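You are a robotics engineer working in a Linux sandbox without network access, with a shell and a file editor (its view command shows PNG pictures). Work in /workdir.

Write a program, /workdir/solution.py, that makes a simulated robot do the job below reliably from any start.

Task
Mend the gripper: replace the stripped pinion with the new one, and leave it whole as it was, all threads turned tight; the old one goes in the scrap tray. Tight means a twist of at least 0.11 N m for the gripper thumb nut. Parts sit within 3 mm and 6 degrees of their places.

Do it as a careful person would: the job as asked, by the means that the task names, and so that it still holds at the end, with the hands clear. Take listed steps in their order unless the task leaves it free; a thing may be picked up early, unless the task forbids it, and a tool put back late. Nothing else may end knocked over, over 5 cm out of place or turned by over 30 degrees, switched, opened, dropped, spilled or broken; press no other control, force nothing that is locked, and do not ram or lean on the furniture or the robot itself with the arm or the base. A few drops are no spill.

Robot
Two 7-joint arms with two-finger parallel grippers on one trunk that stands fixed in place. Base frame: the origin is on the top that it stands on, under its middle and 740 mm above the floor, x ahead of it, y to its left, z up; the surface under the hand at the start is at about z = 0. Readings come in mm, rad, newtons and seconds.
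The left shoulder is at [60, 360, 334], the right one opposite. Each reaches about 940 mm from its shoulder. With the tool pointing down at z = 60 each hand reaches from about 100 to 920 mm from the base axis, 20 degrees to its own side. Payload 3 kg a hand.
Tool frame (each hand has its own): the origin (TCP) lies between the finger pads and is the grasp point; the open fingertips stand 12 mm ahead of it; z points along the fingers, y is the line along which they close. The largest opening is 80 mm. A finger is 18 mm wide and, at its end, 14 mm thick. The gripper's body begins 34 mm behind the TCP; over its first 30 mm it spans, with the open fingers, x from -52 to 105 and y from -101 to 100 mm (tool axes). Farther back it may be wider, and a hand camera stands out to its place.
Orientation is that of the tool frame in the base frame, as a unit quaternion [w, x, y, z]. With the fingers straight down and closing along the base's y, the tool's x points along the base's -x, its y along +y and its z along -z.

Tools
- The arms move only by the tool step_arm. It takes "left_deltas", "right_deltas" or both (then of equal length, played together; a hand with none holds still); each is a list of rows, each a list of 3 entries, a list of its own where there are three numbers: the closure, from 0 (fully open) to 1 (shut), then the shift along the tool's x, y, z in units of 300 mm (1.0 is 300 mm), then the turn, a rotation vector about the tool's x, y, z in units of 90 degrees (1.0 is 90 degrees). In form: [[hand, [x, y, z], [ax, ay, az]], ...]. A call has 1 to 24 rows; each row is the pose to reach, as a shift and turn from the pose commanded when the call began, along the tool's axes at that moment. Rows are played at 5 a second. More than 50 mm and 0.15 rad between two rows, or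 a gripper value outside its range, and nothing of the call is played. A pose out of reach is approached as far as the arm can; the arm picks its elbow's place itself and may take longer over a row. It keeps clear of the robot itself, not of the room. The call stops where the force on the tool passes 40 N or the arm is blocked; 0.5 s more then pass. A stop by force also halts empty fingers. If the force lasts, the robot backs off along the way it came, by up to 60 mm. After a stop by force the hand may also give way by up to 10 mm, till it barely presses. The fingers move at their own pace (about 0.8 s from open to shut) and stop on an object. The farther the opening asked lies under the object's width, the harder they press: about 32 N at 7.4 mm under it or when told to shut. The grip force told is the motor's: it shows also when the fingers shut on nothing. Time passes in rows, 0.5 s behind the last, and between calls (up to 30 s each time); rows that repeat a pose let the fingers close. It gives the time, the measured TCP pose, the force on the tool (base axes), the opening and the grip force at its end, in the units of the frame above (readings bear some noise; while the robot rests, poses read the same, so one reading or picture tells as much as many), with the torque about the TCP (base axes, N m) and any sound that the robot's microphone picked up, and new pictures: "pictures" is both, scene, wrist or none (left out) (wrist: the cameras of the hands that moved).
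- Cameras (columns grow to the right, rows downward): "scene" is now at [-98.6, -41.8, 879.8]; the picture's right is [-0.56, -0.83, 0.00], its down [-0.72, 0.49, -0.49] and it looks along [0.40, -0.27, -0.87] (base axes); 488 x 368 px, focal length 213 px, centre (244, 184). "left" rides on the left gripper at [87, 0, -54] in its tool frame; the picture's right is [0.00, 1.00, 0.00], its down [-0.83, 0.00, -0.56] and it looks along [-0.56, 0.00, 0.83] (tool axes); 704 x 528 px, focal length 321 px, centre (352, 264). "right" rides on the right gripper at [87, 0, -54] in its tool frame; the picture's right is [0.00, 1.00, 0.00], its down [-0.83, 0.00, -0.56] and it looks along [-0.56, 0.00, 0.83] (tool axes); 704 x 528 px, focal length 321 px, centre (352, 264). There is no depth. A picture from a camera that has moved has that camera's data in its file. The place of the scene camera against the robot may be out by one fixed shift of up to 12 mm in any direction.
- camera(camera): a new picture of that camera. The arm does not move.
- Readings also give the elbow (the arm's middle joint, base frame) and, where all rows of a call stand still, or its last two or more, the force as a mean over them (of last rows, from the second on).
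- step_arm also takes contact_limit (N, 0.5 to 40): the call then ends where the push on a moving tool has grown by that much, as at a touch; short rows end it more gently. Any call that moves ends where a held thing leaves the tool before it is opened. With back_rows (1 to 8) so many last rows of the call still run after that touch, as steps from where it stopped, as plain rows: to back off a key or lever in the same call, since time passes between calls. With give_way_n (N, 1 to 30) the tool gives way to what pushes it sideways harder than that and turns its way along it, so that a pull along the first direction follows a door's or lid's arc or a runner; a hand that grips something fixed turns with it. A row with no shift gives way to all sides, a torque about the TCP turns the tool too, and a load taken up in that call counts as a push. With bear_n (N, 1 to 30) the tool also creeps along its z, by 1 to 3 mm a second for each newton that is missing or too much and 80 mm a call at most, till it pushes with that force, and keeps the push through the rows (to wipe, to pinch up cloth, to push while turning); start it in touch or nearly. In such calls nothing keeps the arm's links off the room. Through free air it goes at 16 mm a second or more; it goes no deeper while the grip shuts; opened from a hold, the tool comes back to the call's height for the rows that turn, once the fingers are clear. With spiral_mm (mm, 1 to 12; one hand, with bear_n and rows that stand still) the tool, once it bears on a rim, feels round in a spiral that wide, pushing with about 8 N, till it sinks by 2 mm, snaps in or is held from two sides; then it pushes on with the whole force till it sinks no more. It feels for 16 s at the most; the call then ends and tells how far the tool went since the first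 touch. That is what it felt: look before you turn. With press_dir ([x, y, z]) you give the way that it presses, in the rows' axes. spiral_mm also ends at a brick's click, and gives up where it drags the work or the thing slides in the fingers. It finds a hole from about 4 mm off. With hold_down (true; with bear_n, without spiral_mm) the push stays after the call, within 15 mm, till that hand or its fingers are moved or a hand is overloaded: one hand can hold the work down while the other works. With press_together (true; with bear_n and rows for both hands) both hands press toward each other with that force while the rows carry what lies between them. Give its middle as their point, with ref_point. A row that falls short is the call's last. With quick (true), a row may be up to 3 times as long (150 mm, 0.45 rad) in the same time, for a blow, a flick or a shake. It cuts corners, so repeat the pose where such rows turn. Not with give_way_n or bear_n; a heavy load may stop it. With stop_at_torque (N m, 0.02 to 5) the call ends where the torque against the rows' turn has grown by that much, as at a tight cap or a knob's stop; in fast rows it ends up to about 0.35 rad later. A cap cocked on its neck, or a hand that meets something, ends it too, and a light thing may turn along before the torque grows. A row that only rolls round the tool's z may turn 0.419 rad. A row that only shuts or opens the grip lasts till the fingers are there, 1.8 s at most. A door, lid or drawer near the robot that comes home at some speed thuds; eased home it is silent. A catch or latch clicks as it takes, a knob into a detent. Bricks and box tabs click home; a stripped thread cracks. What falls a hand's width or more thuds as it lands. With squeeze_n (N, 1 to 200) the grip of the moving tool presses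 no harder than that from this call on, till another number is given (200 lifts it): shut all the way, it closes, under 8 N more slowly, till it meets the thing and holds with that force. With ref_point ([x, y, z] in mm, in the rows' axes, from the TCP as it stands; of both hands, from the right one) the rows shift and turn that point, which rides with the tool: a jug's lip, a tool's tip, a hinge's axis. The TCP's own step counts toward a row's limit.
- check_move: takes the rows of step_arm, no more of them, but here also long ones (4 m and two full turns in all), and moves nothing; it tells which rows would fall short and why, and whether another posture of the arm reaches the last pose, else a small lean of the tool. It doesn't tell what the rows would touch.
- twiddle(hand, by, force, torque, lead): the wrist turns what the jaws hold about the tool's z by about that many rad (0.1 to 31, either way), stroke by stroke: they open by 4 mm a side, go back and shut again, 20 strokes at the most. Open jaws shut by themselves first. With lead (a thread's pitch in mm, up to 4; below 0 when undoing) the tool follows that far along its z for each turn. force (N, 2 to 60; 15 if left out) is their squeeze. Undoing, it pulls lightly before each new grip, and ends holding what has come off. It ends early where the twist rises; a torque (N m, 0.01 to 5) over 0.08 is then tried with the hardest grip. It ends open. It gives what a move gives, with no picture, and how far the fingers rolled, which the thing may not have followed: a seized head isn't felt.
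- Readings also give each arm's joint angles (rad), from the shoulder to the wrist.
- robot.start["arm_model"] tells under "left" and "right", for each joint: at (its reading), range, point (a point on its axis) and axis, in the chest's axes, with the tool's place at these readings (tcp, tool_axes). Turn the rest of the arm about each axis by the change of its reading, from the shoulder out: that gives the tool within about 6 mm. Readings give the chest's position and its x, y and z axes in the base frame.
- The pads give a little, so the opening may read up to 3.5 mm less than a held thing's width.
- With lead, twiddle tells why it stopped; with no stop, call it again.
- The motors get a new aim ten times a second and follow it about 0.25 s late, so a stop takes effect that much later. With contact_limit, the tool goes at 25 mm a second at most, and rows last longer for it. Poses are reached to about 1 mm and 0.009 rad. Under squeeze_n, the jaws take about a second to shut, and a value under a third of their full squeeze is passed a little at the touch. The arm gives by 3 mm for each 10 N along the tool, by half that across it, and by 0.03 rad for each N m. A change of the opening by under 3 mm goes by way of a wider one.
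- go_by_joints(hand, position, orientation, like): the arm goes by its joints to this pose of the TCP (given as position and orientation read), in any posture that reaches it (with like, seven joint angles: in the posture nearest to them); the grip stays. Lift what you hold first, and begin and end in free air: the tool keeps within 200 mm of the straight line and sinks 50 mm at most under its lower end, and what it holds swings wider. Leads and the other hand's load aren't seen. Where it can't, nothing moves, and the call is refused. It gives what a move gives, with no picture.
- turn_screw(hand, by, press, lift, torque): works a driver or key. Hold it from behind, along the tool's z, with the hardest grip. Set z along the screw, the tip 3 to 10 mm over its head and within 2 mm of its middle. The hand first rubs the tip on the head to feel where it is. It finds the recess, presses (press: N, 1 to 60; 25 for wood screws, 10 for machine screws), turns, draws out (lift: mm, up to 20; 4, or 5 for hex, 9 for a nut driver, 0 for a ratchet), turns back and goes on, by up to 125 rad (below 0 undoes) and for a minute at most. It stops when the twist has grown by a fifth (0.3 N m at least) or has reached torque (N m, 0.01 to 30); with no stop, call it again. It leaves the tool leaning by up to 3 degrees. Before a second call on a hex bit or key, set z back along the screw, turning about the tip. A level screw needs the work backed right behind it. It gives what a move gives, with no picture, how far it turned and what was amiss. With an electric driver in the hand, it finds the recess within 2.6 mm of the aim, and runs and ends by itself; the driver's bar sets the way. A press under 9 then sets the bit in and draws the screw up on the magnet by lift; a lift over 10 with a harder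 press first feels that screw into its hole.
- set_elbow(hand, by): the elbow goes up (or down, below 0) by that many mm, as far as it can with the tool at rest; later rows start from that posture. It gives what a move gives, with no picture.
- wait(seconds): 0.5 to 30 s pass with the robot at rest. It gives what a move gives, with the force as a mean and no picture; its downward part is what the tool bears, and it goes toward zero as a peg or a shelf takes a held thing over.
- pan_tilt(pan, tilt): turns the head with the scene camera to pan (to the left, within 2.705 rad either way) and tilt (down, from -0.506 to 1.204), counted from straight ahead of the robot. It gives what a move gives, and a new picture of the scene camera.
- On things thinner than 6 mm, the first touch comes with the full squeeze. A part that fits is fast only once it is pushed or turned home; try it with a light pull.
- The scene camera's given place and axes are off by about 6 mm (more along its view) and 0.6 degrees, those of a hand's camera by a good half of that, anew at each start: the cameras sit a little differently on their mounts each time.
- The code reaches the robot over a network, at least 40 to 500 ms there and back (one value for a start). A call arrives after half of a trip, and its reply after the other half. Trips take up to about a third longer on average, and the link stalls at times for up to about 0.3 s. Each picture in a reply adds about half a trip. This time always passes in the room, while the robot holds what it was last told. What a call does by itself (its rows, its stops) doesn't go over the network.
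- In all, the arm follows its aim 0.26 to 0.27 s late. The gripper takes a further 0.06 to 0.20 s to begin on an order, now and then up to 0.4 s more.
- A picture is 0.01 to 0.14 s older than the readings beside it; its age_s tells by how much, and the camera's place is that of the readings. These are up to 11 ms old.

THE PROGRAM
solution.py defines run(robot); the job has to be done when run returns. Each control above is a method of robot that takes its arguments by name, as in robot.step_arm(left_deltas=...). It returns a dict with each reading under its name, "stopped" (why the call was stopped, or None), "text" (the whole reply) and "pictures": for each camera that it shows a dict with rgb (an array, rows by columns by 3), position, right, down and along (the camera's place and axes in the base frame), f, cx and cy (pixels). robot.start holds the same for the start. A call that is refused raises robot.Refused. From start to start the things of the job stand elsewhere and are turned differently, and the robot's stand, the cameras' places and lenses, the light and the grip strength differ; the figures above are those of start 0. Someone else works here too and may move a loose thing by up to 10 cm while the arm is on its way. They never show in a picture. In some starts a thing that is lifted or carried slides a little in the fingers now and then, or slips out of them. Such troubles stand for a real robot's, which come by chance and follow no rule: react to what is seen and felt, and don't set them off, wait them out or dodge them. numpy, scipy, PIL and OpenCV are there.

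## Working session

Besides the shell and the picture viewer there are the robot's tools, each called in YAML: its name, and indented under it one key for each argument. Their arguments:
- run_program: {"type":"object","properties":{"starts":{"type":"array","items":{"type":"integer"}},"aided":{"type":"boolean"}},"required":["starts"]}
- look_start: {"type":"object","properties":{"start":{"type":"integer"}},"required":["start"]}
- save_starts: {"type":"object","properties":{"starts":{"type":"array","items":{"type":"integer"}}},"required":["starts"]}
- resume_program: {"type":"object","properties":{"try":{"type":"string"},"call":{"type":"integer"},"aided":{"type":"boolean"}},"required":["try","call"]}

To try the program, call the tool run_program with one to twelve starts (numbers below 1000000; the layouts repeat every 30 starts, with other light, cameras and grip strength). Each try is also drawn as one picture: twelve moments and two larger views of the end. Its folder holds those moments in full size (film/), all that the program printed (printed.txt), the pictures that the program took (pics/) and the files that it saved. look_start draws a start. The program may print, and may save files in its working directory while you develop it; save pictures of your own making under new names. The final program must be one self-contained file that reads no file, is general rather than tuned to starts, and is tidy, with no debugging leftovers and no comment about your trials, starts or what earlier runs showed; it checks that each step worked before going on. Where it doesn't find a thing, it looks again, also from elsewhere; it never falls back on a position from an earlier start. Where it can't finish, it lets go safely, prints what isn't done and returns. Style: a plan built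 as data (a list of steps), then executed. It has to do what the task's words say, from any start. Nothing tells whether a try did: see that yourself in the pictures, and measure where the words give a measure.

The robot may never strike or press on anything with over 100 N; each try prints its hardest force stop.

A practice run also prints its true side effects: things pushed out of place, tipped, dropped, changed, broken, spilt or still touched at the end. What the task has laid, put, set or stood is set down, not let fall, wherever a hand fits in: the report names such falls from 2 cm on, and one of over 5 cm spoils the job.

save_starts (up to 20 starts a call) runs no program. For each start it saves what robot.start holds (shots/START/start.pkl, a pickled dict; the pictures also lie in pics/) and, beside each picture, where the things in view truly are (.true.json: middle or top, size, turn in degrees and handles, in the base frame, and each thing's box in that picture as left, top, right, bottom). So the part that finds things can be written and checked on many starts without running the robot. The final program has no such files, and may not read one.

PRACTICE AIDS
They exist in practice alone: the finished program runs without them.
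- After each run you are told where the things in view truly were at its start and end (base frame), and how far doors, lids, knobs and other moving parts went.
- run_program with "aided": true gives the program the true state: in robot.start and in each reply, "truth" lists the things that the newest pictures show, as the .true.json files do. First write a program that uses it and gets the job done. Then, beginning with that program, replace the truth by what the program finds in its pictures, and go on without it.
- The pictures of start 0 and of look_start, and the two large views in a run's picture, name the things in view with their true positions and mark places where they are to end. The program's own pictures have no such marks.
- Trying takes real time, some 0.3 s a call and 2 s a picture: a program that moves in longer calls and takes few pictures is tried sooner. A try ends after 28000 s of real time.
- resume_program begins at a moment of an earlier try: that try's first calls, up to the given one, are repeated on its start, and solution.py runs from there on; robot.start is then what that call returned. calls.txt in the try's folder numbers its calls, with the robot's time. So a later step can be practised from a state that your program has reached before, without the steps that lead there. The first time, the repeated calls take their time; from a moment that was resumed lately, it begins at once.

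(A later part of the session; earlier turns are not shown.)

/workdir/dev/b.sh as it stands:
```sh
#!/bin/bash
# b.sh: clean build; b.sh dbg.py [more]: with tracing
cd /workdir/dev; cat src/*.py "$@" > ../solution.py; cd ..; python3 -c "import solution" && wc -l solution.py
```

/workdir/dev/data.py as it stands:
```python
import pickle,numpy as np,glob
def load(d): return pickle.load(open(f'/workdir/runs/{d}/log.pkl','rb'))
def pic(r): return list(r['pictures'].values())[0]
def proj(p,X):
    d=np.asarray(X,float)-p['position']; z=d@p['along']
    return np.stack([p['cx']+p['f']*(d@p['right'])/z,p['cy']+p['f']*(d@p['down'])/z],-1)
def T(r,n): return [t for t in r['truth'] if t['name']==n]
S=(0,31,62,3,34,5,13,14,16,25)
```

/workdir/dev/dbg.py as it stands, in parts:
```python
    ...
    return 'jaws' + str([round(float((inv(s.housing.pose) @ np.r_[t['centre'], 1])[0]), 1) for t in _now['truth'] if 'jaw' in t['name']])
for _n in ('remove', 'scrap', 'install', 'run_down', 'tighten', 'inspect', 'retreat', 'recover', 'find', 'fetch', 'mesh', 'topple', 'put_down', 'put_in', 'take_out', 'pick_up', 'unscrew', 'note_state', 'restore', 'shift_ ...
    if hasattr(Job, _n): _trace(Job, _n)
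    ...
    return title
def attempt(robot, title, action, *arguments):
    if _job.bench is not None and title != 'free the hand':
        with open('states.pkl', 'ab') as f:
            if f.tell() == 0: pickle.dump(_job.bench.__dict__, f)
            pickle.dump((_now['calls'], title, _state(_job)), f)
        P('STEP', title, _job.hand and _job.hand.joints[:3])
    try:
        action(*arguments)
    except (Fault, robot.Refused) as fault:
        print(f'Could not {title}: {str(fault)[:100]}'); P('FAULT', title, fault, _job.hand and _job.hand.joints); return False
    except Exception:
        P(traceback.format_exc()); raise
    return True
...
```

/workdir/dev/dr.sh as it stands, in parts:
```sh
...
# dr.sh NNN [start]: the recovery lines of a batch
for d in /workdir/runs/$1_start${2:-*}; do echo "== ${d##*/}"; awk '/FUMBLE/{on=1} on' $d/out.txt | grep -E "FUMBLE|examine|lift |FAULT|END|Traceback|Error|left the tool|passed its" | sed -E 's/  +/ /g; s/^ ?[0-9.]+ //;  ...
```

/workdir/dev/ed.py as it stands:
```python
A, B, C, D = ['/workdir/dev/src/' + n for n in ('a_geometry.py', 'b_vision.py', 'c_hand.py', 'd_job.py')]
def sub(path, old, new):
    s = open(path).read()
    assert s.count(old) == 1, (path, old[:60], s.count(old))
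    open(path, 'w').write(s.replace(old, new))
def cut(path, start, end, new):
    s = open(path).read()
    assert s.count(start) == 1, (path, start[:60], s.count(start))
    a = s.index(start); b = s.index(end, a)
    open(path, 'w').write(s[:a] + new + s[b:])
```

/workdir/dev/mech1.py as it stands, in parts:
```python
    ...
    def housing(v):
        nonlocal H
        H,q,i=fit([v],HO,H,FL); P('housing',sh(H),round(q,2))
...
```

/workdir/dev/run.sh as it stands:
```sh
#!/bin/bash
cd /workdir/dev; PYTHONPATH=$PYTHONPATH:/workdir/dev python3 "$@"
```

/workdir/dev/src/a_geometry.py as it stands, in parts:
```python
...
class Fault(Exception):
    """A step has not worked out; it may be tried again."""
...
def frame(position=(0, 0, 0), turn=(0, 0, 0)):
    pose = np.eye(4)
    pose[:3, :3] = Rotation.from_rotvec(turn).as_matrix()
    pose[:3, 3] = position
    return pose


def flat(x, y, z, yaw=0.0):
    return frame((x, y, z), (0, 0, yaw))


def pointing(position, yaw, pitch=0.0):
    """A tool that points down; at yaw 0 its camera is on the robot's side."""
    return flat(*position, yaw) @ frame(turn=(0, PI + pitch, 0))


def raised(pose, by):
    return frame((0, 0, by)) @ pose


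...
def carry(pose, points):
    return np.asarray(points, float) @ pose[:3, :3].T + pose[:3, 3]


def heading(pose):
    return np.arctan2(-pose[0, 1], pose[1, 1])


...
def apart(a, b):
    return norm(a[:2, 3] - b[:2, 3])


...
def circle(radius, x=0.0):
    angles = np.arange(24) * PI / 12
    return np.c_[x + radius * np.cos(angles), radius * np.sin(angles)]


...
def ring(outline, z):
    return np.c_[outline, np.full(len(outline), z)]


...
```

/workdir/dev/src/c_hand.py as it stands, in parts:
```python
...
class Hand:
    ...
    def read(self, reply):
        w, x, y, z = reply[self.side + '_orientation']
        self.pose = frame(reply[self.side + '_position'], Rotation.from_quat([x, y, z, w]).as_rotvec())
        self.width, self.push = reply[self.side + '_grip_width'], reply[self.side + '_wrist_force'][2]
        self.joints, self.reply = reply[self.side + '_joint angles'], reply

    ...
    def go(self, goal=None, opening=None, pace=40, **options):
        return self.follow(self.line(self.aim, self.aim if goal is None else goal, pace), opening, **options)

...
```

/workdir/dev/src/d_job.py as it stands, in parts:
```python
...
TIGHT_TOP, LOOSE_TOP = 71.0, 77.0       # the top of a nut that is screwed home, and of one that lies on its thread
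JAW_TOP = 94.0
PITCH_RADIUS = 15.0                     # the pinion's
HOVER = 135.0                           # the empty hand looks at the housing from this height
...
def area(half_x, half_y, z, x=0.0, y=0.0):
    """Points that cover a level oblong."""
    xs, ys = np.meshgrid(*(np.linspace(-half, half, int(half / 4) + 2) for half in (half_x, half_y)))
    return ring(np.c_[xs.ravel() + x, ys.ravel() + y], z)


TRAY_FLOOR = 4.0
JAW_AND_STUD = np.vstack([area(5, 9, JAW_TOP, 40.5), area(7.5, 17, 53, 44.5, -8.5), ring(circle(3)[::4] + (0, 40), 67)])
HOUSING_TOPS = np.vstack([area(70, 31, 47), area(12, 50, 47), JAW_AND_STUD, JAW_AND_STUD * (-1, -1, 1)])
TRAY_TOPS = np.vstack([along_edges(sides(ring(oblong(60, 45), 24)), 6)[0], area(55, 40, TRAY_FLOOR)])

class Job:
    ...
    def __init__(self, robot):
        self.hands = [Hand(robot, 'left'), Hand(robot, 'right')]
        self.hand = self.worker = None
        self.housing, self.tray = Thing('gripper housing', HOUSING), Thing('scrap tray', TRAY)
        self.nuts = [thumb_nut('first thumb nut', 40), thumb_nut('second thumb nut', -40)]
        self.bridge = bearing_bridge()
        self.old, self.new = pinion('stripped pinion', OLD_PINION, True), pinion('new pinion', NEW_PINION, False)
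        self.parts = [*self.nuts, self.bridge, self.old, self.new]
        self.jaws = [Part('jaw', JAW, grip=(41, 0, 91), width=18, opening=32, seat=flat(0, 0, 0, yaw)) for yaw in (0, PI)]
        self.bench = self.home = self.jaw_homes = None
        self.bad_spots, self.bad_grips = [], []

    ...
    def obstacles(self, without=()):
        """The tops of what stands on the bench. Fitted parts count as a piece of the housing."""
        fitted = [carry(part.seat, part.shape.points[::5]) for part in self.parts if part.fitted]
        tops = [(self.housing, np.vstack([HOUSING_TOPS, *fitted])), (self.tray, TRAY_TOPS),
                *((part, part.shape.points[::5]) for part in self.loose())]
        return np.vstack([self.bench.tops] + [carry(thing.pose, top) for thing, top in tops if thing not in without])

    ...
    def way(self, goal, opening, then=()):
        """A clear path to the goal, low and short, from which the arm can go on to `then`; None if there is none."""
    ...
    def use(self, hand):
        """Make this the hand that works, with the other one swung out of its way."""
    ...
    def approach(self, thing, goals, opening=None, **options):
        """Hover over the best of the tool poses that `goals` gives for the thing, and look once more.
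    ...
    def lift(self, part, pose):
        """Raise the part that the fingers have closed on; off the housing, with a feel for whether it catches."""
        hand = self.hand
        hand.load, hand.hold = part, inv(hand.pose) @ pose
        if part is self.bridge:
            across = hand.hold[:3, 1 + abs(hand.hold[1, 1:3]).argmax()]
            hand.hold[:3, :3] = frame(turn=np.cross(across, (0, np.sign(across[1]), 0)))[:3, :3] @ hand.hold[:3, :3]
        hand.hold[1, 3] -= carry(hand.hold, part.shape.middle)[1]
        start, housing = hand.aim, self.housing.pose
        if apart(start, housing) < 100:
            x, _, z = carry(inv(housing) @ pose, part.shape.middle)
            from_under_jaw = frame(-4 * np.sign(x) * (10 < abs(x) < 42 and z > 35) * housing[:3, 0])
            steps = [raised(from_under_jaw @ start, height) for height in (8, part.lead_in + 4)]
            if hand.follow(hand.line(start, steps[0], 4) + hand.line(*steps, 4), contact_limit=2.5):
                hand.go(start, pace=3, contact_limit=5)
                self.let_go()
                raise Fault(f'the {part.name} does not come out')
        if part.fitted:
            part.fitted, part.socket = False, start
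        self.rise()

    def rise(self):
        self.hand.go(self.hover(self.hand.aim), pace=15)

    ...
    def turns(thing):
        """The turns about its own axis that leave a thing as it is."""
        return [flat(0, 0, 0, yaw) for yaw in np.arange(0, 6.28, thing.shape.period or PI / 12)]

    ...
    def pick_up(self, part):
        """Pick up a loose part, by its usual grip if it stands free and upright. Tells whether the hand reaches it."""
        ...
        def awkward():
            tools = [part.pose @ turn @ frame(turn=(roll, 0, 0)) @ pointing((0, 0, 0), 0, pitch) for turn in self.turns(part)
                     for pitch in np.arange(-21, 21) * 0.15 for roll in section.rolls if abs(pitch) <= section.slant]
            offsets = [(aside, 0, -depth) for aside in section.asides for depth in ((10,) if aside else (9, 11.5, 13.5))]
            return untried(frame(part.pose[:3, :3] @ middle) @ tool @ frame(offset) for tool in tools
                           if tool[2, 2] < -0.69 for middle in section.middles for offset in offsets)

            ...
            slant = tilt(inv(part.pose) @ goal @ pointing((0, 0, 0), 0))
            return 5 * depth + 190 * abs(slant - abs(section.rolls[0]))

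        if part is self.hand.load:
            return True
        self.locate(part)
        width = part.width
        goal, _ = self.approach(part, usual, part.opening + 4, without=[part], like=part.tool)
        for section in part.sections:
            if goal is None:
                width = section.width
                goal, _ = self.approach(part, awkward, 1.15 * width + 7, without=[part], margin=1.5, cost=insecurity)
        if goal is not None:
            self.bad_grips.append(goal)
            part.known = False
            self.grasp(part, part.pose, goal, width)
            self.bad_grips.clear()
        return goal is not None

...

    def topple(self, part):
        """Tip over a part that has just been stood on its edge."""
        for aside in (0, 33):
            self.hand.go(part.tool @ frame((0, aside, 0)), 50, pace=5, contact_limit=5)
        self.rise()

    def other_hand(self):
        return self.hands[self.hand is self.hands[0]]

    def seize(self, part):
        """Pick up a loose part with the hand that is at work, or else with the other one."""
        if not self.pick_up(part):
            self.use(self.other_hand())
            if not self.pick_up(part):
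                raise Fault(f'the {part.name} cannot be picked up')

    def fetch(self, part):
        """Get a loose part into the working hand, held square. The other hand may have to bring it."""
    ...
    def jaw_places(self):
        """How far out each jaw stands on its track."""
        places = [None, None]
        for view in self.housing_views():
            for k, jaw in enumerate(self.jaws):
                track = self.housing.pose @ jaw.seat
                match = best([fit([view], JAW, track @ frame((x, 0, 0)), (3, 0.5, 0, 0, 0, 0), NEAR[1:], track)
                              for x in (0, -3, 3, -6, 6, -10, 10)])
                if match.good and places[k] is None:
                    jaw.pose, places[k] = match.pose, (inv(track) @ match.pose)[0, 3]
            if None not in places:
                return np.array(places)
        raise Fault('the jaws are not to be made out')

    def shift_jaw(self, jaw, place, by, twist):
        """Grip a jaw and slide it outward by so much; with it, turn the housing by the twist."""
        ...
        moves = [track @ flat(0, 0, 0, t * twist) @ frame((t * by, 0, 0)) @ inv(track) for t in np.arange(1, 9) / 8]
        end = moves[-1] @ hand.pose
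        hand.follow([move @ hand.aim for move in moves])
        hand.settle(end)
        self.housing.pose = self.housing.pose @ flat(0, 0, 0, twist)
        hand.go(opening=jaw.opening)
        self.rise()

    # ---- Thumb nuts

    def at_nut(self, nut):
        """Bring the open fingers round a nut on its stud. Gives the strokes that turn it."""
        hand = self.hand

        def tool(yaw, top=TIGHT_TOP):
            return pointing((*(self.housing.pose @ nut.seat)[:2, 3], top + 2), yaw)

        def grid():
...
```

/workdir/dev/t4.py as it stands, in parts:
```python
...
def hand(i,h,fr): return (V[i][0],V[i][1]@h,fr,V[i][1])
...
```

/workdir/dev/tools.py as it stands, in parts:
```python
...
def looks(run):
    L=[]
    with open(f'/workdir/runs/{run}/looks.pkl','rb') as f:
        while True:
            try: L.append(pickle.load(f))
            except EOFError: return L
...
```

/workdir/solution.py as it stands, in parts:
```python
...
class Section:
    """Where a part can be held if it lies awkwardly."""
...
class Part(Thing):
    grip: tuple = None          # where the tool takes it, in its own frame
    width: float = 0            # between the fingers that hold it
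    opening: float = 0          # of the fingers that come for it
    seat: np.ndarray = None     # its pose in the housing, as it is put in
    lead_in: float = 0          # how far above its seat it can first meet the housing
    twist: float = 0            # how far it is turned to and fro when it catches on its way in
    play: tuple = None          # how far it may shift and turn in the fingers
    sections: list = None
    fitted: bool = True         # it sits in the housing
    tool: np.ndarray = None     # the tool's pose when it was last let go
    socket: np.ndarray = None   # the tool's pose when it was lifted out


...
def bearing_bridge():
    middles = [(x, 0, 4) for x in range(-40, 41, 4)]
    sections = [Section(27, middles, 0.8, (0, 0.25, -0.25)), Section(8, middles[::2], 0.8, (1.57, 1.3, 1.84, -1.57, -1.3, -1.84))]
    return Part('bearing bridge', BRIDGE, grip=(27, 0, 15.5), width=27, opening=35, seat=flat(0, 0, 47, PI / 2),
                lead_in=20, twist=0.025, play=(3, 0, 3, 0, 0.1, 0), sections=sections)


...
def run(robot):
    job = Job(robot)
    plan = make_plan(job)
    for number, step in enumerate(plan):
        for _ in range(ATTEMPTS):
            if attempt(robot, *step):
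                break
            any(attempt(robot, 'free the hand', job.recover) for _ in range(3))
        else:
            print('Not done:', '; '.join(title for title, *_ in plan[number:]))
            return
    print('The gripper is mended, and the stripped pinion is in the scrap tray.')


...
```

```bash
cd /workdir/runs; for s in 6 10; do echo == $s; grep -v "   x " 033_start$s/out.txt | grep -B3 -A2 -E "force on the tool|40 N" | sed 's/   */ /g' | cut -c1-220; done; sed -n '/c521/,/c537/p' 033_start1/out.txt | cut -c1-200; sed -n '/c518/,/c556/p' 033_start12/out.txt | sed 's/   */ /g' | cut -c1-330; cd ../dev; cat > t48.py <<'E'
from tools import *
for l in looks('033_start1')[38:48]: print(l['n'], round(l['t']), l['side'], l['pose'][:3,3], round(heading(l['pose']),2))
E
./run.sh t48.py
```

```text
== 6
 63.9 c68 span 1.0..4.2 top 71.0 z 72.9
 75.7 c77 track gripper housing . -> True q0.44 #13 (250.2 19.1 0.0 y75.2 t0) err[ 1.2 0.1 -0. ] y0 T0 jaws[-13.8, 13.3]
 125.8 c104 elbow [0.124, 0.382, 0.925] [0.578, 0.241, 0.541] 
 169.2 c127 ! {} row 8 (right hand): the force on the tool passed it [211.0, 28.7, 76.0] yaw -2.36 F [-0.3, -2.2, 1.8] w 22.5
 169.2 c127 give_in 4.14 -> None span 1.0..4.2 depth 5
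 201.8 c146 Fz -0.03 z 78.4
--
 209.5 c151 lift first thumb nut (211.0 29.5 64.7 y148.3 t0) -> None w22.6 hold[ 0. -0. 18.] inhand0 lean0
 209.5 c151 put_down 
 217.1 c156 check_hold . -> None q0.35 #14 hold[-0.2 0. 16.4] err[-0.9 0.3 0.9] y0 T1
 220.7 c158 ! {'contact_limit': 2.5} row 6 (right hand): the force on the tool changed b [430.2, 31.3, 17.5] yaw 0.01 F [-0.2, -0.3, -0.3] w 22.6
 223.4 c160 let_go -> None 
 224.2 c161 track first thumb nut . -> True q1.00 #15 (432.5 30.5 0.0 y0.3 t0) err[ 1.5 -0.5 -0. ] y0 T0 
--
 382.7 c275 lift second thumb nut (290.8 17.1 65.2 y57.6 t0) -> None w22.7 hold[ 0. 0. 18.] inhand0 lean0
 382.7 c275 put_down 
 386.3 c279 check_hold . -> None q0.46 #18 hold[-0. 0. 17.1] err[-1.3 -0.2 1.5] y0 T0
 389.9 c281 ! {'contact_limit': 2.5} row 5 (right hand): the force on the tool changed b [414.4, -45.4, 18.9] yaw 0.39 F [-0.5, 0.1, 0.7] w 22.7
 392.7 c283 let_go -> None 
 393.6 c284 track second thumb nut . -> True q1.00 #19 (416.6 -45.3 0.0 y22.3 t0) err[ 1.6 -0.3 -0. ] y0 T0 
--
 506.2 c362 lift bearing bridge (351.7 62.9 0.0 y161.3 t0) -> None w27.4 hold[-40. 0. 14.8] inhand0 lean0
 506.2 c362 put_down 
 512.1 c366 check_hold . -> None q0.56 #34 hold[-35.8 0. 11.1] err[-4.5 -4. 3.9] y0 T0
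 515.9 c368 ! {'contact_limit': 2.5} row 6 (right hand): the force on the tool changed b [420.0, -280.3, 14.6] yaw 0.79 F [-0.3, -0.2, 0.5] w 27.4
 518.8 c370 let_go -> None 
 519.6 c371 track bearing bridge . -> True q0.80 #35 (450.9 -251.3 0.0 y44.8 t0) err[ 1.9 -0.3 -0.1] y-0 T0 
--
 534.6 c385 lift bearing bridge (450.9 -251.3 0.0 y44.8 t0) -> None w27.3 hold[-39.9 0. 14.9] inhand0 lean0
 534.6 c385 put_down 
 537.4 c389 check_hold . -> None q0.49 #37 hold[-34. 0. 11.5] err[-3. -3.6 2.9] y-0 T0
 541.1 c391 ! {'contact_limit': 2.5} row 6 (right hand): the force on the tool changed b [374.4, -339.5, 15.0] yaw 0.78 F [-0.7, 0.4, 2.1] w 27.3
 543.7 c393 let_go -> None 
 544.5 c394 track bearing bridge . -> True q0.80 #38 (403.7 -311.7 0.0 y45.0 t0) err[ 1.7 0.3 -0.1] y-0 T0 
--
 655.2 c470 lift bearing bridge (335.7 -6.8 0.0 y50.3 t0) -> None w27.6 hold[-33.4 -0. 27.4] inhand17 lean17
 655.2 c470 put_down 
 663.8 c475 check_hold . -> None q0.52 #51 hold[-33.5 -0. 27.4] err[0.4 0.7 0.5] y0 T0
 667.4 c477 ! {'contact_limit': 2.5} row 5 (left hand): the force on the tool changed by [357.0, -335.1, 16.6] yaw 0.39 F [0.5, 1.0, 0.5] w 27.6
 670.4 c479 let_go -> None 
 671.2 c480 track bearing bridge . -> True q0.82 #52 (394.0 -320.1 0.0 y-157.9 t0) err[ 1. -0.1 -0.2] y0 T0 
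--
 764.5 c541 lift bearing bridge (252.4 49.2 47.5 y171.4 t1) -> None w27.0 hold[-19.7 0. 21.4] inhand9 lean8
 764.5 c541 put_down 
 772.5 c546 check_hold . -> None q0.60 #59 hold[-22.2 0. 23.8] err[ 3. -0.3 -1. ] y-0 T179
 776.2 c548 ! {'contact_limit': 2.5} row 7 (right hand): the force on the tool changed b [374.0, -315.1, 19.2] yaw -0.00 F [1.3, -0.6, 0.6] w 27.0
 778.9 c550 let_go -> None 
 779.7 c551 track bearing bridge . -> True q0.85 #60 (398.3 -315.7 0.0 y-179.9 t0) err[ 1.3 -0.7 -0.1] y0 T180 
--
 861.7 c615 lift bearing bridge (379.7 8.9 0.0 y176.9 t0) -> None w27.3 hold[23.9 0. 15. ] inhand0 lean0
 861.7 c615 put_down 
 866.1 c619 check_hold . -> None q0.51 #70 hold[24.2 0. 14.1] err[0.7 0.2 0.7] y0 T0
 869.8 c621 ! {'contact_limit': 2.5} row 5 (right hand): the force on the tool changed b [424.2, -314.7, 14.8] yaw 0.00 F [-0.3, 0.4, -0.5] w 27.3
 872.4 c623 let_go -> None 
 873.2 c624 track bearing bridge . -> True q0.87 #71 (400.0 -315.6 0.0 y179.8 t0) err[ 1. -0.6 -0.2] y-0 T0 
--
 888.2 c640 put_in bearing bridge
 894.7 c644 track gripper housing . -> True q0.52 #73 (251.9 23.0 0.0 y82.1 t0) err[ 0.9 -1. 0. ] y0 T0 jaws[-14.3, 16.1]
 894.7 c644 check_hold . -> None q0.30 #73 hold[27.5 0. 12.8] err[-0.1 0.3 2. ] y0 T0
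 902.8 c651 ! {'contact_limit': 3} row 12 (right hand): the force on the tool changed [279.2, 19.0, 61.0] yaw -0.14 F [0.7, 0.4, 0.8] w 27.0
 905.9 c653 let_go -> None 
 908.5 c657 track gripper housing . -> True q0.64 #74 (252.2 22.9 0.0 y82.0 t0) err[ 0.2 -0.1 0. ] y0 T0 jaws[-14.3, 16.2]
== 10
 52.3 c37 check_seat first thumb nut . -> -6.59 q0.85 #12 err[-0.6 -1.7 5.9] y0 T0
 66.8 c65 span 1.0..4.2 top 71.0 z 72.9
 79.4 c75 track gripper housing . -> True q0.52 #13 (327.8 55.5 0.0 y107.2 t0) err[-0.2 -1.5 -0. ] y0 T0 jaws[-13.0, 14.5]
 131.4 c103 ! {} row 8 (right hand): the force on the tool passed it [292.0, 43.9, 73.9] yaw -2.41 F [-1.1, -0.6, 1.2] w 22.6
 131.4 c103 give_in 4.19 -> None span 1.0..4.2 depth 5
 143.3 c111 elbow [0.012, 0.506, 0.92] [0.531, 0.318, 0.456] 
--
 215.3 c149 lift first thumb nut (291.1 42.5 64.2 y151.0 t0) -> None w22.4 hold[ 0. -0. 18.] inhand0 lean0
 215.3 c149 put_down 
 221.1 c153 check_hold . -> None q0.62 #14 hold[ 0.1 0. 18.1] err[-0.3 -0.5 -0.5] y0 T0
 224.9 c155 ! {'contact_limit': 2.5} row 6 (right hand): the force on the tool changed b [220.5, -44.3, 17.8] yaw 1.18 F [-1.0, 1.4, -0.6] w 22.4
 227.7 c157 let_go -> None 
 228.6 c158 track first thumb nut . -> True q1.00 #15 (220.3 -44.8 0.0 y67.7 t0) err[-0.7 -0.8 -0. ] y0 T0 
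--
 391.9 c275 lift second thumb nut (355.9 89.9 64.0 y55.5 t0) -> None w22.8 hold[-0. -0. 18.] inhand0 lean0
 391.9 c275 put_down 
 396.5 c279 check_hold . -> None q0.52 #19 hold[-0.2 -0. 18.4] err[ 0.7 -0.2 -0.5] y0 T0
 400.6 c281 ! {'contact_limit': 2.5} row 7 (right hand): the force on the tool changed b [386.2, 223.4, 17.5] yaw -0.00 F [0.0, -0.2, 0.9] w 22.7
 403.5 c283 let_go -> None 
 404.4 c284 track second thumb nut . -> True q0.99 #20 (385.5 222.5 0.0 y-0.1 t0) err[-0.5 -1.5 -0. ] y0 T0 
--
 515.6 c379 lift bearing bridge (315.0 50.9 64.1 y29.0 t8) -> None w27.2 hold[-40.3 -0. 13. ] inhand0 lean8
 515.6 c379 put_down 
 522.3 c383 check_hold . -> None q0.54 #32 hold[-36.1 -0. 10.3] err[-5.4 0.7 2.8] y-0 T1
 526.2 c385 ! {'contact_limit': 2.5} row 6 (right hand): the force on the tool changed b [394.6, -254.9, 13.3] yaw -0.00 F [-0.2, 0.3, 0.2] w 27.2
 529.2 c387 let_go -> None 
 530.0 c388 track bearing bridge . -> True q0.87 #33 (436.6 -256.3 0.0 y-0.2 t0) err[ 0.6 -1.3 -0.2] y-0 T0 
--
 544.7 c399 lift bearing bridge (436.5 -256.3 0.0 y-0.2 t0) -> None w27.3 hold[-40.1 0. 15.1] inhand0 lean0
 544.7 c399 put_down 
 547.4 c403 check_hold . -> None q0.58 #35 hold[-38.5 0. 14.5] err[-1.1 -0.6 0.4] y0 T0
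 551.4 c405 ! {'contact_limit': 2.5} row 6 (right hand): the force on the tool changed b [360.4, -329.7, 14.8] yaw 0.00 F [1.8, -0.1, 0.9] w 27.3
 554.1 c407 let_go -> None 
 555.0 c408 track bearing bridge . -> True q0.87 #36 (400.5 -330.6 0.0 y0.5 t0) err[ 0.5 -1.6 -0.2] y0 T0 
--
 629.0 c465 lift bearing bridge (355.8 71.2 65.9 y27.8 t8) -> None w27.8 hold[35.9 -0. 12.9] inhand0 lean8
 629.0 c465 put_down 
 636.6 c470 check_hold . -> None q0.46 #43 hold[35.7 -0. 12.1] err[-1.1 -0.6 1. ] y0 T1
 640.4 c472 ! {'contact_limit': 2.5} row 6 (right hand): the force on the tool changed b [432.7, -316.6, 14.0] yaw 0.39 F [-0.2, 0.3, -0.9] w 27.8
 643.3 c474 let_go -> None 
 644.2 c475 track bearing bridge . -> True q0.84 #44 (400.3 -330.6 0.0 y21.9 t0) err[ 0.3 -1.6 -0.1] y-0 T0 
--
 778.8 c589 lift bearing bridge (367.3 78.5 49.1 y26.4 t17) -> None w27.2 hold[27.8 0. 12.7] inhand0 lean17
 778.8 c589 put_down 
 787.1 c594 check_hold . -> None q0.42 #62 hold[27.9 0. 13.2] err[ 0.3 0.1 -0.7] y1 T1
 790.9 c596 ! {'contact_limit': 2.5} row 6 (right hand): the force on the tool changed b [426.1, -319.3, 13.0] yaw 0.40 F [0.0, 0.2, -0.1] w 27.2
 793.9 c598 let_go -> None 
 794.7 c599 track bearing bridge . -> True q0.87 #63 (400.3 -330.9 0.0 y22.3 t0) err[-0.7 -0.9 -0.2] y0 T0 
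 857.4 c521        x t: row 13, 14, 15, 16 (row 13: the arm would meet the robot's body; short by 3.0 mm and 1.047 rad; another posture of the ar
 857.4 c521    examine stripped pinion [261.4 -33.9   0. ] -> False q0.16 #41 (261.4 -33.9 0.0 y-0.0 t0) err[197.4   8.1   0.1] y-2 T118 rel[-87. 222.  12.] 
 908.5 c534        x t: row 6, 7, 8 (row 6: the arm would meet the robot's body; short by 12.0 mm and 0.017 rad; no clear posture reaches the las
 908.5 c535        x t: row 12, 13 (row 12: the arm would meet the robot's body; short by 6.0 mm and 0.0 rad; no clear posture reaches the last p
 913.7 c537        ! {} row 11 (right hand): the force on the tool passed i [245.7, -72.8, 105.4] yaw 1.57 F [0.4, 0.1, 0.7] w 79.9
 716.5 c518 lift first thumb nut (229.4 -51.1 0.0 y179.7 t0) -> None w23.1 hold[-2.6 -0. 20.2] inhand17 lean17
 716.5 c518 put_down 
 716.5 c519 x : row 7, 8, 9 (row 7: the arm would meet the robot's body; short by 8.0 mm and 0.017 rad; another posture of the arm reaches
 716.5 c521 x : row 7, 8, 9 (row 7: the arm would meet the robot's body; short by 8.0 mm and 0.017 rad; another posture of the arm reaches
 721.7 c524 elbow [2.634, 0.33, -1.262] [2.63, 0.33, -1.262] 
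 723.9 c525 check_hold . -> None q0.61 #58 hold[-2.6 -0. 20.8] err[0.6 0.3 0. ] y0 T0
 728.2 c527 ! {'contact_limit': 2.5} row 7 (left hand): the force on the tool changed by [151.1, 75.8, 18.3] yaw -0.00 F [0.1, -0.4, -0.3] w 23.1
 731.4 c529 let_go -> None 
 732.6 c530 track first thumb nut . -> True q0.98 #59 (160.2 75.8 0.0 y-165.0 t0) err[ 1.2 -0.2 -0. ] y0 T0 
 732.6 c530 retreat 
 732.6 c531 x : row 1, 2, 3, 4, 5, 6, 7, 8, 9, 10, 11, 12, 13, 14, 15, 16 (row 1: joint 1, 4 at its end (1 is at the shoulder); short by 3
 736.4 c533 ! {} [294.1, 99.4, 114.5] yaw -0.00 F [-0.4, -0.4, 0.9] w 31.0
 736.4 c533 FAULT regain first thumb nut 2 a pose was out of reach [2.855, 0.241, -1.829, 2.974, 0.147, 0.094, 0.888]
 736.4 c533 recover 
 737.6 c534 retreat 
 741.6 c537 joints [2.269, 0.679, -2.412, 2.41, 0.445, 1.304, -0.394] [1.662, 0.518, -1.433, 1.927, -0.047, 1.585, -1.141] stopped (left hand): the force on the tool passed its limit at 40 N (the readings are from after the stop); the commanded pose is now the measured one
 741.6 c537 STEP regain first thumb nut 2 [1.662, 0.518, -1.433]
 741.6 c537 retreat 
 748.8 c540 joints [2.032, 0.85, -2.26, 2.391, 0.62, 1.415, -0.541] [1.773, 0.36, -1.78, 2.075, 0.232, 1.805, -0.253] stopped (left hand): the arm was blocked (hand on something outside); the commanded pose is now the measured one
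 748.8 c540 fetch first thumb nut
 748.8 c540 pick_up first thumb nut
 748.8 c541 x : row 12, 13, 14, 15 (row 12: joint 1 at its end (1 is at the shoulder); short by 17.0 mm and 0.017 rad; another posture of 
 748.8 c543 x : row 12, 13, 14 (row 12: joint 1 at its end (1 is at the shoulder); short by 17.0 mm and 0.017 rad; another posture of the 
 758.5 c546 elbow [2.862, 0.396, -1.288] [2.538, 0.133, -1.084] 
 761.2 c547 track first thumb nut . -> True q1.00 #60 (159.1 75.7 0.0 y-165.0 t0) err[ 0.1 -0.3 -0. ] y0 T0 
 773.1 c556 lift first thumb nut (159.1 75.7 0.0 y-165.0 t0) -> None w23.1 hold[-0.2 -0. 16.7] inhand0 lean0
39 845 right [262.8 -32.7  96.7] 1.02
40 850 right [263.1 -32.7 145.2] 2.12
41 857 right [262.4 -32.3  96.5] -0.43
42 892 right [263.4 -32.7 165.9] 1.01
43 897 right [262.2 -31.3 296.7] 2.01
44 903 right [263.4 -32.4 296.2] 0.02
45 908 right [143.4 -31.6 376. ] 1.32
46 928 right [262.2 -32.8 100.7] 1.01
47 932 right [261.5 -33.  150.3] 2.12
48 940 right [261.6 -33.7 100.7] -0.43
```

```bash
cd /workdir/dev; cp -r src src_033; cat > e38.py <<'E'
from ed import *
cut(D, "    def topple(self, part):", "    def other_hand(self):", '''    def topple(self, part):
        """Tip over a part that has just been stood on its edge, with a fingertip at its top."""
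        x, y, z = carry(part.pose, part.shape.middle)
        beside = pointing((x, y, 2 * z + 5), heading(part.tool))
        for pose in (raised(beside, 25), beside, beside @ frame((0, 36, 0))):
            self.hand.go(pose, 50, pace=5, contact_limit=5)
        self.rise()

''')
cut(D, "        if part is self.bridge:\n            across", "        hand.hold[1, 3] -=", '''        # The fingers have squared the part up and centred it.
        _, side, axis = hand.hold[:3, :3].T
        across = max(side, axis, key=lambda way: abs(way[1])) if part is self.bridge else np.eye(3)[1] - axis[1] * axis
        hand.hold = frame(turn=np.cross(across, (0, np.sign(across[1]), 0))) @ hand.hold
''')
sub(D, """            tools = [part.pose @ turn @ frame(turn=(roll, 0, 0)) @ pointing((0, 0, 0), 0, pitch) for turn in self.turns(part)
                     for pitch in np.arange(-21, 21) * 0.15 for roll in section.rolls if abs(pitch) <= section.slant]
""", """            tools = [part.pose @ turn @ frame(turn=(roll, 0, 0)) @ pointing((0, 0, 0), 0, pitch) @ flat(0, 0, 0, skew)
                     for turn, roll, skew in product(self.turns(part), section.rolls, skews)
                     for pitch in np.arange(-21, 21) * 0.15 if abs(pitch) <= section.slant]
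""")
cut(D, "        for section in part.sections:\n", "        if goal is not None:\n            self.bad_grips", '''        for skews, section in product(((0,), (0.4, -0.4)), part.sections):
            if goal is None:
                width = section.width
                opening = 1.15 * width + 7 + 22 * max(skews)
                goal, _ = self.approach(part, awkward, opening, without=[part], margin=1.5, cost=insecurity)
''')
sub(D, """            if not self.pick_up(part):
                raise Fault(f'the {part.name} cannot be picked up')
""", """            if not self.pick_up(part):
                if apart(part.pose, self.housing.pose) < 85:
                    part.known = False
                    self.make_room()
                raise Fault(f'the {part.name} cannot be picked up')
""")
sub(D, """JAW_AND_STUD = np.vstack([area(5, 9, JAW_TOP, 40.5), area(7.5, 17, 53, 44.5, -8.5), ring(circle(3)[::4] + (0, 40), 67)])
HOUSING_TOPS = np.vstack([area(70, 31, 47), area(12, 50, 47), JAW_AND_STUD, JAW_AND_STUD * (-1, -1, 1)])
""", """HOUSING_TOPS = np.vstack([area(70, 31, 47), area(12, 50, 47), *(ring(circle(3)[::4] + (0, y), 67) for y in (40, -40))])
JAW_TOPS = np.vstack([area(5, 9, JAW_TOP, 40.5), area(7.5, 17, 53, 44.5, -8.5)])
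""")
sub(D, """        tops = [(self.housing, np.vstack([HOUSING_TOPS, *fitted])), (self.tray, TRAY_TOPS),
""", """        jaws = [carry(jaw.seat, JAW_TOPS + (place, 0, 0)) for jaw, place in zip(self.jaws, self.places)]
        tops = [(self.housing, np.vstack([HOUSING_TOPS, *jaws, *fitted])), (self.tray, TRAY_TOPS),
""")
sub(D, """        self.bench = self.home = self.jaw_homes = None
""", """        self.places = np.zeros(2)
        self.bench = self.home = self.jaw_homes = None
""")
sub(D, "for x in (0, -3, 3, -6, 6, -10, 10)])", "for x in (0, -3, 3, -6, 6, -10, 10, 14)])")
sub(D, """                return np.array(places)
""", """                self.places = np.array(places)
                return self.places
""")
sub(D, """    # ---- Thumb nuts
""", """    def make_room(self):
        \"\"\"Slide the jaws apart, to get at a part between them; or back, if they are apart already.\"\"\"
        self.use(self.worker)
        aim = SPREAD if self.jaw_places().mean() < SPREAD / 2 else 0
        for k, jaw in enumerate(self.jaws):
            if abs(aim - self.places[k]) > 3:
                self.shift_jaw(jaw, self.places[k], aim - self.places[k], 0)
                self.jaw_places()

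    # ---- Thumb nuts
""")
sub(D, "JAW_TOP = 94.0\n", "JAW_TOP, SPREAD = 94.0, 12.0            # the jaws' height, and how far each can be slid outward\n")
E
./run.sh e38.py; python3 - <<'E'
s=open('dbg.py').read()
s=s.replace("'restore', 'shift_jaw'):","'restore', 'shift_jaw', 'make_room'):")
open('dbg.py','w').write(s)
E
for s in 0 12 5 9 10; do echo == $s; grep STEP ../runs/033_start$s/out.txt | tail -9 | head -4 | cut -c1-80; done
```

```text
== 0
 221.0 c158   STEP regain first thumb nut 1 [0.005, -0.489, -0.002]
 315.3 c227   STEP fumble first thumb nut 1 [0.747, 0.571, 0.202]
 332.2 c240   STEP regain first thumb nut 2 [0.01, -0.487, -0.01]
 400.8 c278   STEP regain first thumb nut 2 [-0.002, -0.487, 0.003]
== 12
 741.6 c537   STEP regain first thumb nut 2 [1.662, 0.518, -1.433]
 773.1 c556   STEP fumble first thumb nut 2 [2.253, 0.202, -0.74]
 789.9 c568   STEP regain first thumb nut 3 [0.002, -0.487, 0.0]
 865.3 c604   STEP regain first thumb nut 3 [-0.003, -0.489, 0.002]
== 5
 471.4 c340   STEP regain stripped pinion 1 [0.002, -0.489, 0.0]
 567.0 c409   STEP fumble stripped pinion 1 [0.586, 0.187, 0.445]
 578.9 c421   STEP put the stripped pinion in the scrap tray [-0.005, -0.487, 0.
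 701.5 c500   STEP put the stripped pinion in the scrap tray [0.0, -0.487, 0.002
== 9
 531.3 c348   STEP regain bearing bridge 1 [-0.005, -0.489, 0.003]
 573.0 c372   STEP fumble bearing bridge 1 [0.75, 0.271, 0.257]
 588.4 c384   STEP regain bearing bridge 2 [0.026, -0.489, -0.019]
1432.7 c929   STEP regain bearing bridge 2 [-0.002, -0.485, 0.0]
== 10
 679.4 c508   STEP regain bearing bridge 3 [-0.002, -0.49, 0.002]
 805.1 c609   STEP fumble bearing bridge 3 [0.014, 0.204, 0.066]
 821.7 c623   STEP put on the bearing bridge [-0.028, -0.489, 0.024]
 892.4 c659   STEP put on the bearing bridge [0.005, -0.487, -0.002]
```

```bash
cd /workdir/dev; cat > r.py <<'E'
_CASES = {789.9: ('033_start12', 568, 1), 578.9: ('033_start5', 421, 1), 821.7: ('033_start10', 623, 1), 588.4: ('033_start9', 384, 1), 332.2: ('033_start0', 240, 1)}
_run1 = run
def run(robot):
    global _RESUME
    _RESUME = _CASES[min(_CASES, key=lambda t: abs(t - robot.start['time_s']))]
    _run1(robot)
E
./b.sh dbg.py drop.py r.py
```

```text
1810 solution.py
```

resume_program:
  try: "033_start5"
  call: 421
  aided: true

```text
start 5: the program ran to its end; ended at 1549 s after 784 calls; force stops 0; side effects: none; picture: runs/034_start5/film.png
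truly, at the start (base frame, mm): gripper housing middle [281.0, 36.0, 33.0], turned -87.0 degrees; gripper jaw middle [274.0, 22.0, 65.0], turned -87.0 degrees; gripper jaw middle [288.0, 50.0, 65.0], turned 93.0 degrees; pinion middle [451.0, 9.0, 12.0], turned 89.0 degrees; bearing bridge middle [281.0, 36.0, 51.0], turned -87.0 degrees; grip scrap tray top [295.0, -174.0, 4.0], turned -60.0 degrees; gripper leaflet middle [599.0, 38.0, 133.0], turned -92.0 degrees; pinion board middle [407.0, 287.0, 7.0], turned -103.0 degrees
truly, at the end (base frame, mm): gripper housing middle [278.0, 39.0, 33.0], turned -78.0 degrees; gripper jaw middle [276.0, 13.0, 65.0], turned -78.0 degrees; gripper jaw middle [283.0, 57.0, 65.0], turned 102.0 degrees; pinion middle [451.0, 9.0, 12.0], turned 89.0 degrees; bearing bridge middle [430.0, -270.0, 4.0], turned -68.0 degrees; gripper thumb nut middle [430.0, 135.0, 8.0], turned -23.0 degrees; gripper thumb nut middle [416.0, -90.0, 8.0], turned 65.0 degrees; stripped pinion middle [305.0, -176.0, 16.0], turned -84.0 degrees; grip scrap tray top [295.0, -174.0, 4.0], turned -60.0 degrees; scrap tray middle [295.0, -174.0, 12.0], turned -60.0 degrees; gripper leaflet middle [599.0, 38.0, 133.0], turned -92.0 degrees
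Could not put the stripped pinion in the scrap tray: the stripped pinion cannot be picked up
Could not put the stripped pinion in the scrap tray: the fingers met something on their way down
Could not put the stripped pinion in the scrap tray: the fingers met something on their way down
The gripper is mended, and the stripped pinion is in the scrap tray.
```

resume_program:
  try: "033_start0"
  call: 240
  aided: true

```text
start 0: the program ran to its end; ended at 462 s after 96 calls; force stops 0; side effects: grip nut0 is still touched; picture: runs/035_start0/film.png
truly, at the start (base frame, mm): gripper housing middle [319.0, -293.0, 33.0], turned -58.0 degrees; gripper jaw middle [319.0, -309.0, 65.0], turned -58.0 degrees; gripper jaw middle [319.0, -277.0, 65.0], turned 122.0 degrees; pinion middle [313.0, -39.0, 12.0], turned 91.0 degrees; bearing bridge middle [319.0, -293.0, 51.0], turned -58.0 degrees; gripper thumb nut middle [285.0, -314.0, 63.0], turned -58.0 degrees; gripper thumb nut middle [353.0, -272.0, 63.0], turned -58.0 degrees; stripped pinion middle [319.0, -293.0, 48.0], turned -58.0 degrees; grip scrap tray top [344.0, -510.0, 4.0], turned -80.0 degrees; gripper leaflet middle [579.0, -127.0, 133.0], turned -93.0 degrees; scrap tray middle [344.0, -510.0, 12.0], turned -80.0 degrees; pinion board middle [384.0, 56.0, 7.0], turned -117.0 degrees
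truly, at the end (base frame, mm): gripper housing middle [316.0, -290.0, 33.0], turned -50.0 degrees; gripper jaw middle [319.0, -306.0, 65.0], turned -50.0 degrees; gripper jaw middle [314.0, -275.0, 65.0], turned 130.0 degrees; pinion middle [313.0, -39.0, 12.0], turned 91.0 degrees; bearing bridge middle [316.0, -290.0, 51.0], turned -50.0 degrees; gripper thumb nut middle [416.0, -135.0, 44.0], turned 91.0 degrees; grip scrap tray top [344.0, -510.0, 4.0], turned -80.0 degrees; gripper leaflet middle [579.0, -127.0, 133.0], turned -93.0 degrees; pinion board middle [384.0, 56.0, 7.0], turned -117.0 degrees; scrap tray middle [344.0, -510.0, 12.0], turned -80.0 degrees
The gripper is mended, and the stripped pinion is in the scrap tray.
```

resume_program:
  try: "033_start9"
  call: 384
  aided: true

```text
start 9: the program ran to its end; ended at 724 s after 78 calls; force stops 0; side effects: grip bridge is still touched; picture: runs/036_start9/film.png
truly, at the start (base frame, mm): gripper housing middle [285.0, 74.0, 33.0], turned -132.0 degrees; gripper jaw middle [270.0, 70.0, 65.0], turned -132.0 degrees; gripper jaw middle [300.0, 79.0, 65.0], turned 48.0 degrees; pinion middle [471.0, 136.0, 12.0], turned -60.0 degrees; bearing bridge middle [285.0, 74.0, 51.0], turned -132.0 degrees; grip scrap tray top [326.0, -187.0, 4.0], turned -99.0 degrees; gripper leaflet middle [616.0, 54.0, 133.0], turned -87.0 degrees; pinion board middle [400.0, 300.0, 7.0], turned -97.0 degrees; scrap tray middle [326.0, -187.0, 12.0], turned -99.0 degrees
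truly, at the end (base frame, mm): gripper housing middle [286.0, 70.0, 33.0], turned -131.0 degrees; gripper jaw middle [272.0, 66.0, 65.0], turned -131.0 degrees; gripper jaw middle [301.0, 75.0, 65.0], turned 50.0 degrees; pinion middle [471.0, 136.0, 12.0], turned -60.0 degrees; bearing bridge middle [416.0, -320.0, 40.0], turned -91.0 degrees; stripped pinion middle [286.0, 70.0, 48.0], turned -135.0 degrees; grip scrap tray top [326.0, -187.0, 4.0], turned -99.0 degrees; scrap tray middle [326.0, -187.0, 12.0], turned -99.0 degrees; gripper leaflet middle [616.0, 54.0, 133.0], turned -87.0 degrees
Could not regain bearing bridge 2: the bearing bridge did not come to rest
The gripper is mended, and the stripped pinion is in the scrap tray.
```

```bash
cd /workdir/runs; for r in 034_start5 035_start0 036_start9; do echo == $r; grep -E "STEP|examine|lift |FAULT|END|Traceback|Error|left the tool|passed its|jaw_places|shift_jaw|make_room|topple|let_go" $r/out.txt | sed -E 's/  +/ /g; s/^ ?[0-9.]+ //; s/(first|second) thumb //g; s/bearing //g; s/examine ([a-z ]+) \[[^]]*\]/ex/; s/lift [a-z ]+ \([^)]*\) -> None/lift/' | cut -c1-135 | head -60; done
```

```text
== 034_start5
c421 STEP put the stripped pinion in the scrap tray [-0.005, -0.487, 0.003]
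c443 ex -> False q0.14 #4 (278.8 35.7 0.0 y-0.0 t0) err[-11.2 -7.3 -41. ] y13 T79 rel[ 8. -13. 53.] 
c473 ex . -> True q0.71 #14 (279.5 33.7 56.6 y40.6 t96) err[-1. -1.9 2.3] y-6 T79 rel[ 8. -14. 53.] 
c499 ex -> False q0.17 #19 (279.5 33.7 56.6 y40.6 t96) err[-1. -1.9 2.3] y-6 T79 rel[ 8. -14. 53.] 
c529 ex . -> True q0.69 #29 (289.0 41.8 40.8 y13.3 t10) err[ 0.4 0.4 -0.4] y-4 T79 rel[ 8. -13. 53.] 
c568 ex -> False q0.14 #40 (289.0 41.8 40.8 y13.3 t10) err[ 0.4 0.4 -0.4] y-4 T79 rel[ 7. -13. 53.] 
c685 ex -> False q0.20 #48 (289.0 41.8 40.8 y13.3 t10) err[ 0.4 0.4 -0.4] y-4 T79 rel[ 7. -13. 53.] 
c685 ex -> False q0.20 #48 (289.0 41.8 40.8 y13.3 t10) err[ 0.4 0.4 -0.4] y-4 T79 rel[ 7. -13. 53.] 
c748 ex . -> True q0.77 #56 (278.8 39.6 52.6 y21.9 t85) err[0.1 0.7 0.8] y5 T79 rel[ 7. -13. 53.] 
c751 make_room 
c762 jaw_places -> [-0.3 -1.8] 
c762 shift_jaw jaw -0.33 12.33 0
c788 jaw_places -> [ 6. -1.4] 
c788 shift_jaw jaw -1.38 13.38 0
c817 jaw_places -> [ 6.1 11.4] 
c817 FAULT put the stripped pinion in the scrap tray the stripped pinion cannot be picked up [0.403, 0.117, 0.648, 2.55, -0.147, 0.504,
c821 STEP put the stripped pinion in the scrap tray [-0.026, -0.49, 0.023]
c843 ex -> False q0.18 #65 (278.8 39.6 52.6 y21.9 t85) err[ 3.1 -10.3 0.8] y2 T79 rel[ 13. -13. 53.] 
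c873 ex . -> True q0.70 #75 (288.0 52.1 36.9 y169.4 t16) err[ 3.5 0.4 -4.6] y-1 T79 rel[ 13. -13. 53.] 
c899 ex -> False q0.15 #80 (288.0 52.1 36.9 y169.4 t16) err[ 3.5 0.4 -4.6] y-1 T79 rel[ 13. -13. 53.] 
c929 ex . -> True q0.70 #90 (287.7 52.1 36.9 y173.5 t16) err[ 3.3 0.2 -4.5] y3 T79 rel[ 13. -13. 53.] 
c940 FAULT put the stripped pinion in the scrap tray the fingers met something on their way down [0.506, 0.442, 0.51, 2.258, -0.175, 0.
c946 STEP put the stripped pinion in the scrap tray [0.002, -0.49, -0.002]
c968 ex -> False q0.16 #95 (287.7 52.1 36.9 y173.5 t16) err[ 3.3 0.2 -4.5] y3 T79 rel[ 13. -13. 53.] 
c998 ex . -> True q0.70 #105 (285.3 51.9 38.0 y15.3 t23) err[ 2.3 0.4 -3.9] y-5 T79 rel[ 13. -13. 53.] 
c1024 ex -> False q0.20 #110 (285.3 51.9 38.0 y15.3 t23) err[ 2.3 0.4 -3.9] y-5 T79 rel[ 13. -13. 53.] 
c1054 ex . -> True q0.70 #120 (284.4 51.6 40.0 y18.2 t21) err[ 0.9 0. -1.8] y-2 T79 rel[ 13. -12. 53.] 
c1062 FAULT put the stripped pinion in the scrap tray the fingers met something on their way down [0.48, 0.483, 0.524, 2.218, -0.127, 0
c1068 STEP put the stripped pinion in the scrap tray [-0.003, -0.487, 0.003]
c1090 ex -> False q0.18 #125 (284.4 51.6 40.0 y18.2 t21) err[ 1.9 0. -1.8] y-11 T81 rel[ 13. -11. 53.] 
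c1120 ex . -> True q0.71 #135 (276.1 43.6 53.9 y41.1 t86) err[-1.1 -2.3 1.6] y12 T81 rel[ 13. -12. 53.] 
c1146 ex -> False q0.16 #140 (276.1 43.6 53.9 y41.1 t86) err[-1.1 -2.3 1.6] y12 T81 rel[ 13. -12. 53.] 
c1176 ex . -> True q0.70 #150 (276.0 43.9 53.8 y40.7 t87) err[-1.1 -2. 1.6] y12 T81 rel[ 13. -12. 53.] 
c1194 lift w25.7 hold[ 4.9 0.5 13.8] inhand85 lean6
c1202 let_go -> None 
c1205 END drift (3.4 2.9 0.0 y8.7 t0)
== 035_start0
c240 STEP regain nut 2 [0.01, -0.487, -0.01]
c250 ex -> True q0.57 #3 (282.2 -271.7 60.9 y171.4 t138) err[ 0.5 -0.4 0.1] y0 T138 rel[35. 19. 55.] 
c269 lift w22.5 hold[ 8.1 -0. 6.8] inhand129 lean13
c278 let_go -> None 
c287 ex -> True q0.93 #8 (319.1 -129.1 12.1 y18.7 t88) err[0.6 0.3 0.3] y0 T90 rel[124. -98. 12.] 
c305 lift w23.0 hold[10.1 -0. 11.4] inhand77 lean12
c314 let_go -> None 
c323 ex -> True q0.98 #13 (416.7 -135.7 0.0 y-2.8 t0) err[-0.3 -0.7 -0. ] y0 T0 rel[ 53. -177. 8.] 
c336 lift w23.2 hold[-0.2 0. 15.6] inhand0 lean0
c336 END drift (4.2 0.8 0.0 y8.3 t0)
== 036_start9
c384 STEP regain bridge 2 [0.026, -0.489, -0.019]
c393 ex -> True q0.62 #3 (282.9 65.9 61.4 y126.5 t61) err[ 0.6 -0.5 0.3] y-0 T61 rel[-8. 2. 63.] 
c413 lift w7.8 hold[13.1 -3.8 21. ] inhand90 lean41
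c423 FAULT regain bridge 2 the bridge did not come to rest [-0.077, 0.18, 0.328, 2.683, -2.056, 0.452, -0.52]
c434 let_go -> None 
c434 topple bridge
c441 STEP regain bridge 2 [-0.003, -0.487, 0.002]
c450 ex -> True q0.67 #9 (417.6 -318.9 0.0 y179.5 t0) err[ 0.6 -0.9 -0.2] y-0 T180 rel[-207. -352. 4.] 
c462 lift w26.9 hold[27.4 0. 15.7] inhand0 lean0
c462 END drift (-2.8 -3.4 0.0 y1.2 t0)
```

```bash
cd /workdir/dev; cat > e39.py <<'E'
from ed import *
cut(D, "def attempt(robot, title", "def run(robot):", '''def attempt(title, action, *arguments):
    """Tells whether the action went through. Whatever the trouble, the program lives on to free the hand."""
    try:
        action(*arguments)
    except Exception as trouble:
        print(f'Could not {title}: {trouble}')
        return False
    return True


''')
sub(D, "if attempt(robot, *step):", "if attempt(*step):")
sub(D, "attempt(robot, 'free the hand'", "attempt('free the hand'")
sub(D, """    sections = [Section(27, middles, 0.8, (0, 0.25, -0.25)), Section(8, middles[::2], 0.8, (1.57, 1.3, 1.84, -1.57, -1.3, -1.84))]
""", """    by_edges = Section(27, middles, slant=0.8, rolls=(0, 0.25, -0.25))
    by_faces = Section(8, middles[::2], slant=0.8, rolls=(1.57, 1.3, 1.84, -1.57, -1.3, -1.84))
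""")
sub(D, "play=(3, 0, 3, 0, 0.1, 0), sections=sections)", "play=(3, 0, 3, 0, 0.1, 0), sections=[by_edges, by_faces])")
sub(D, "    sections: list = None\n", "    sections: list = None       # where else it can be held\n")
sub(D, "        self.places = np.zeros(2)\n", "        self.places = np.zeros(2)       # how far out the jaws stand\n")
E
./run.sh e39.py; sed -i 's/^def attempt(robot, title, action, \*arguments):/def attempt(title, action, *arguments):/; s/except (Fault, robot.Refused) as fault:/except (Fault, _job.hands[0].robot.Refused) as fault:/' dbg.py; ./b.sh; cp -r src src_037; python3 -m pyflakes ../solution.py 2>&1 | head; awk 'length>128{print FILENAME": "FNR": "length}' ../solution.py; grep -n -i -E "truth|open\(|pickle|trial|debug|start [0-9]" ../solution.py
```

```text
1609 solution.py
python3.13: No module named pyflakes
../solution.py: 558: 130
../solution.py: 627: 131
../solution.py: 953: 129
../solution.py: 1257: 129
../solution.py: 1360: 130
```

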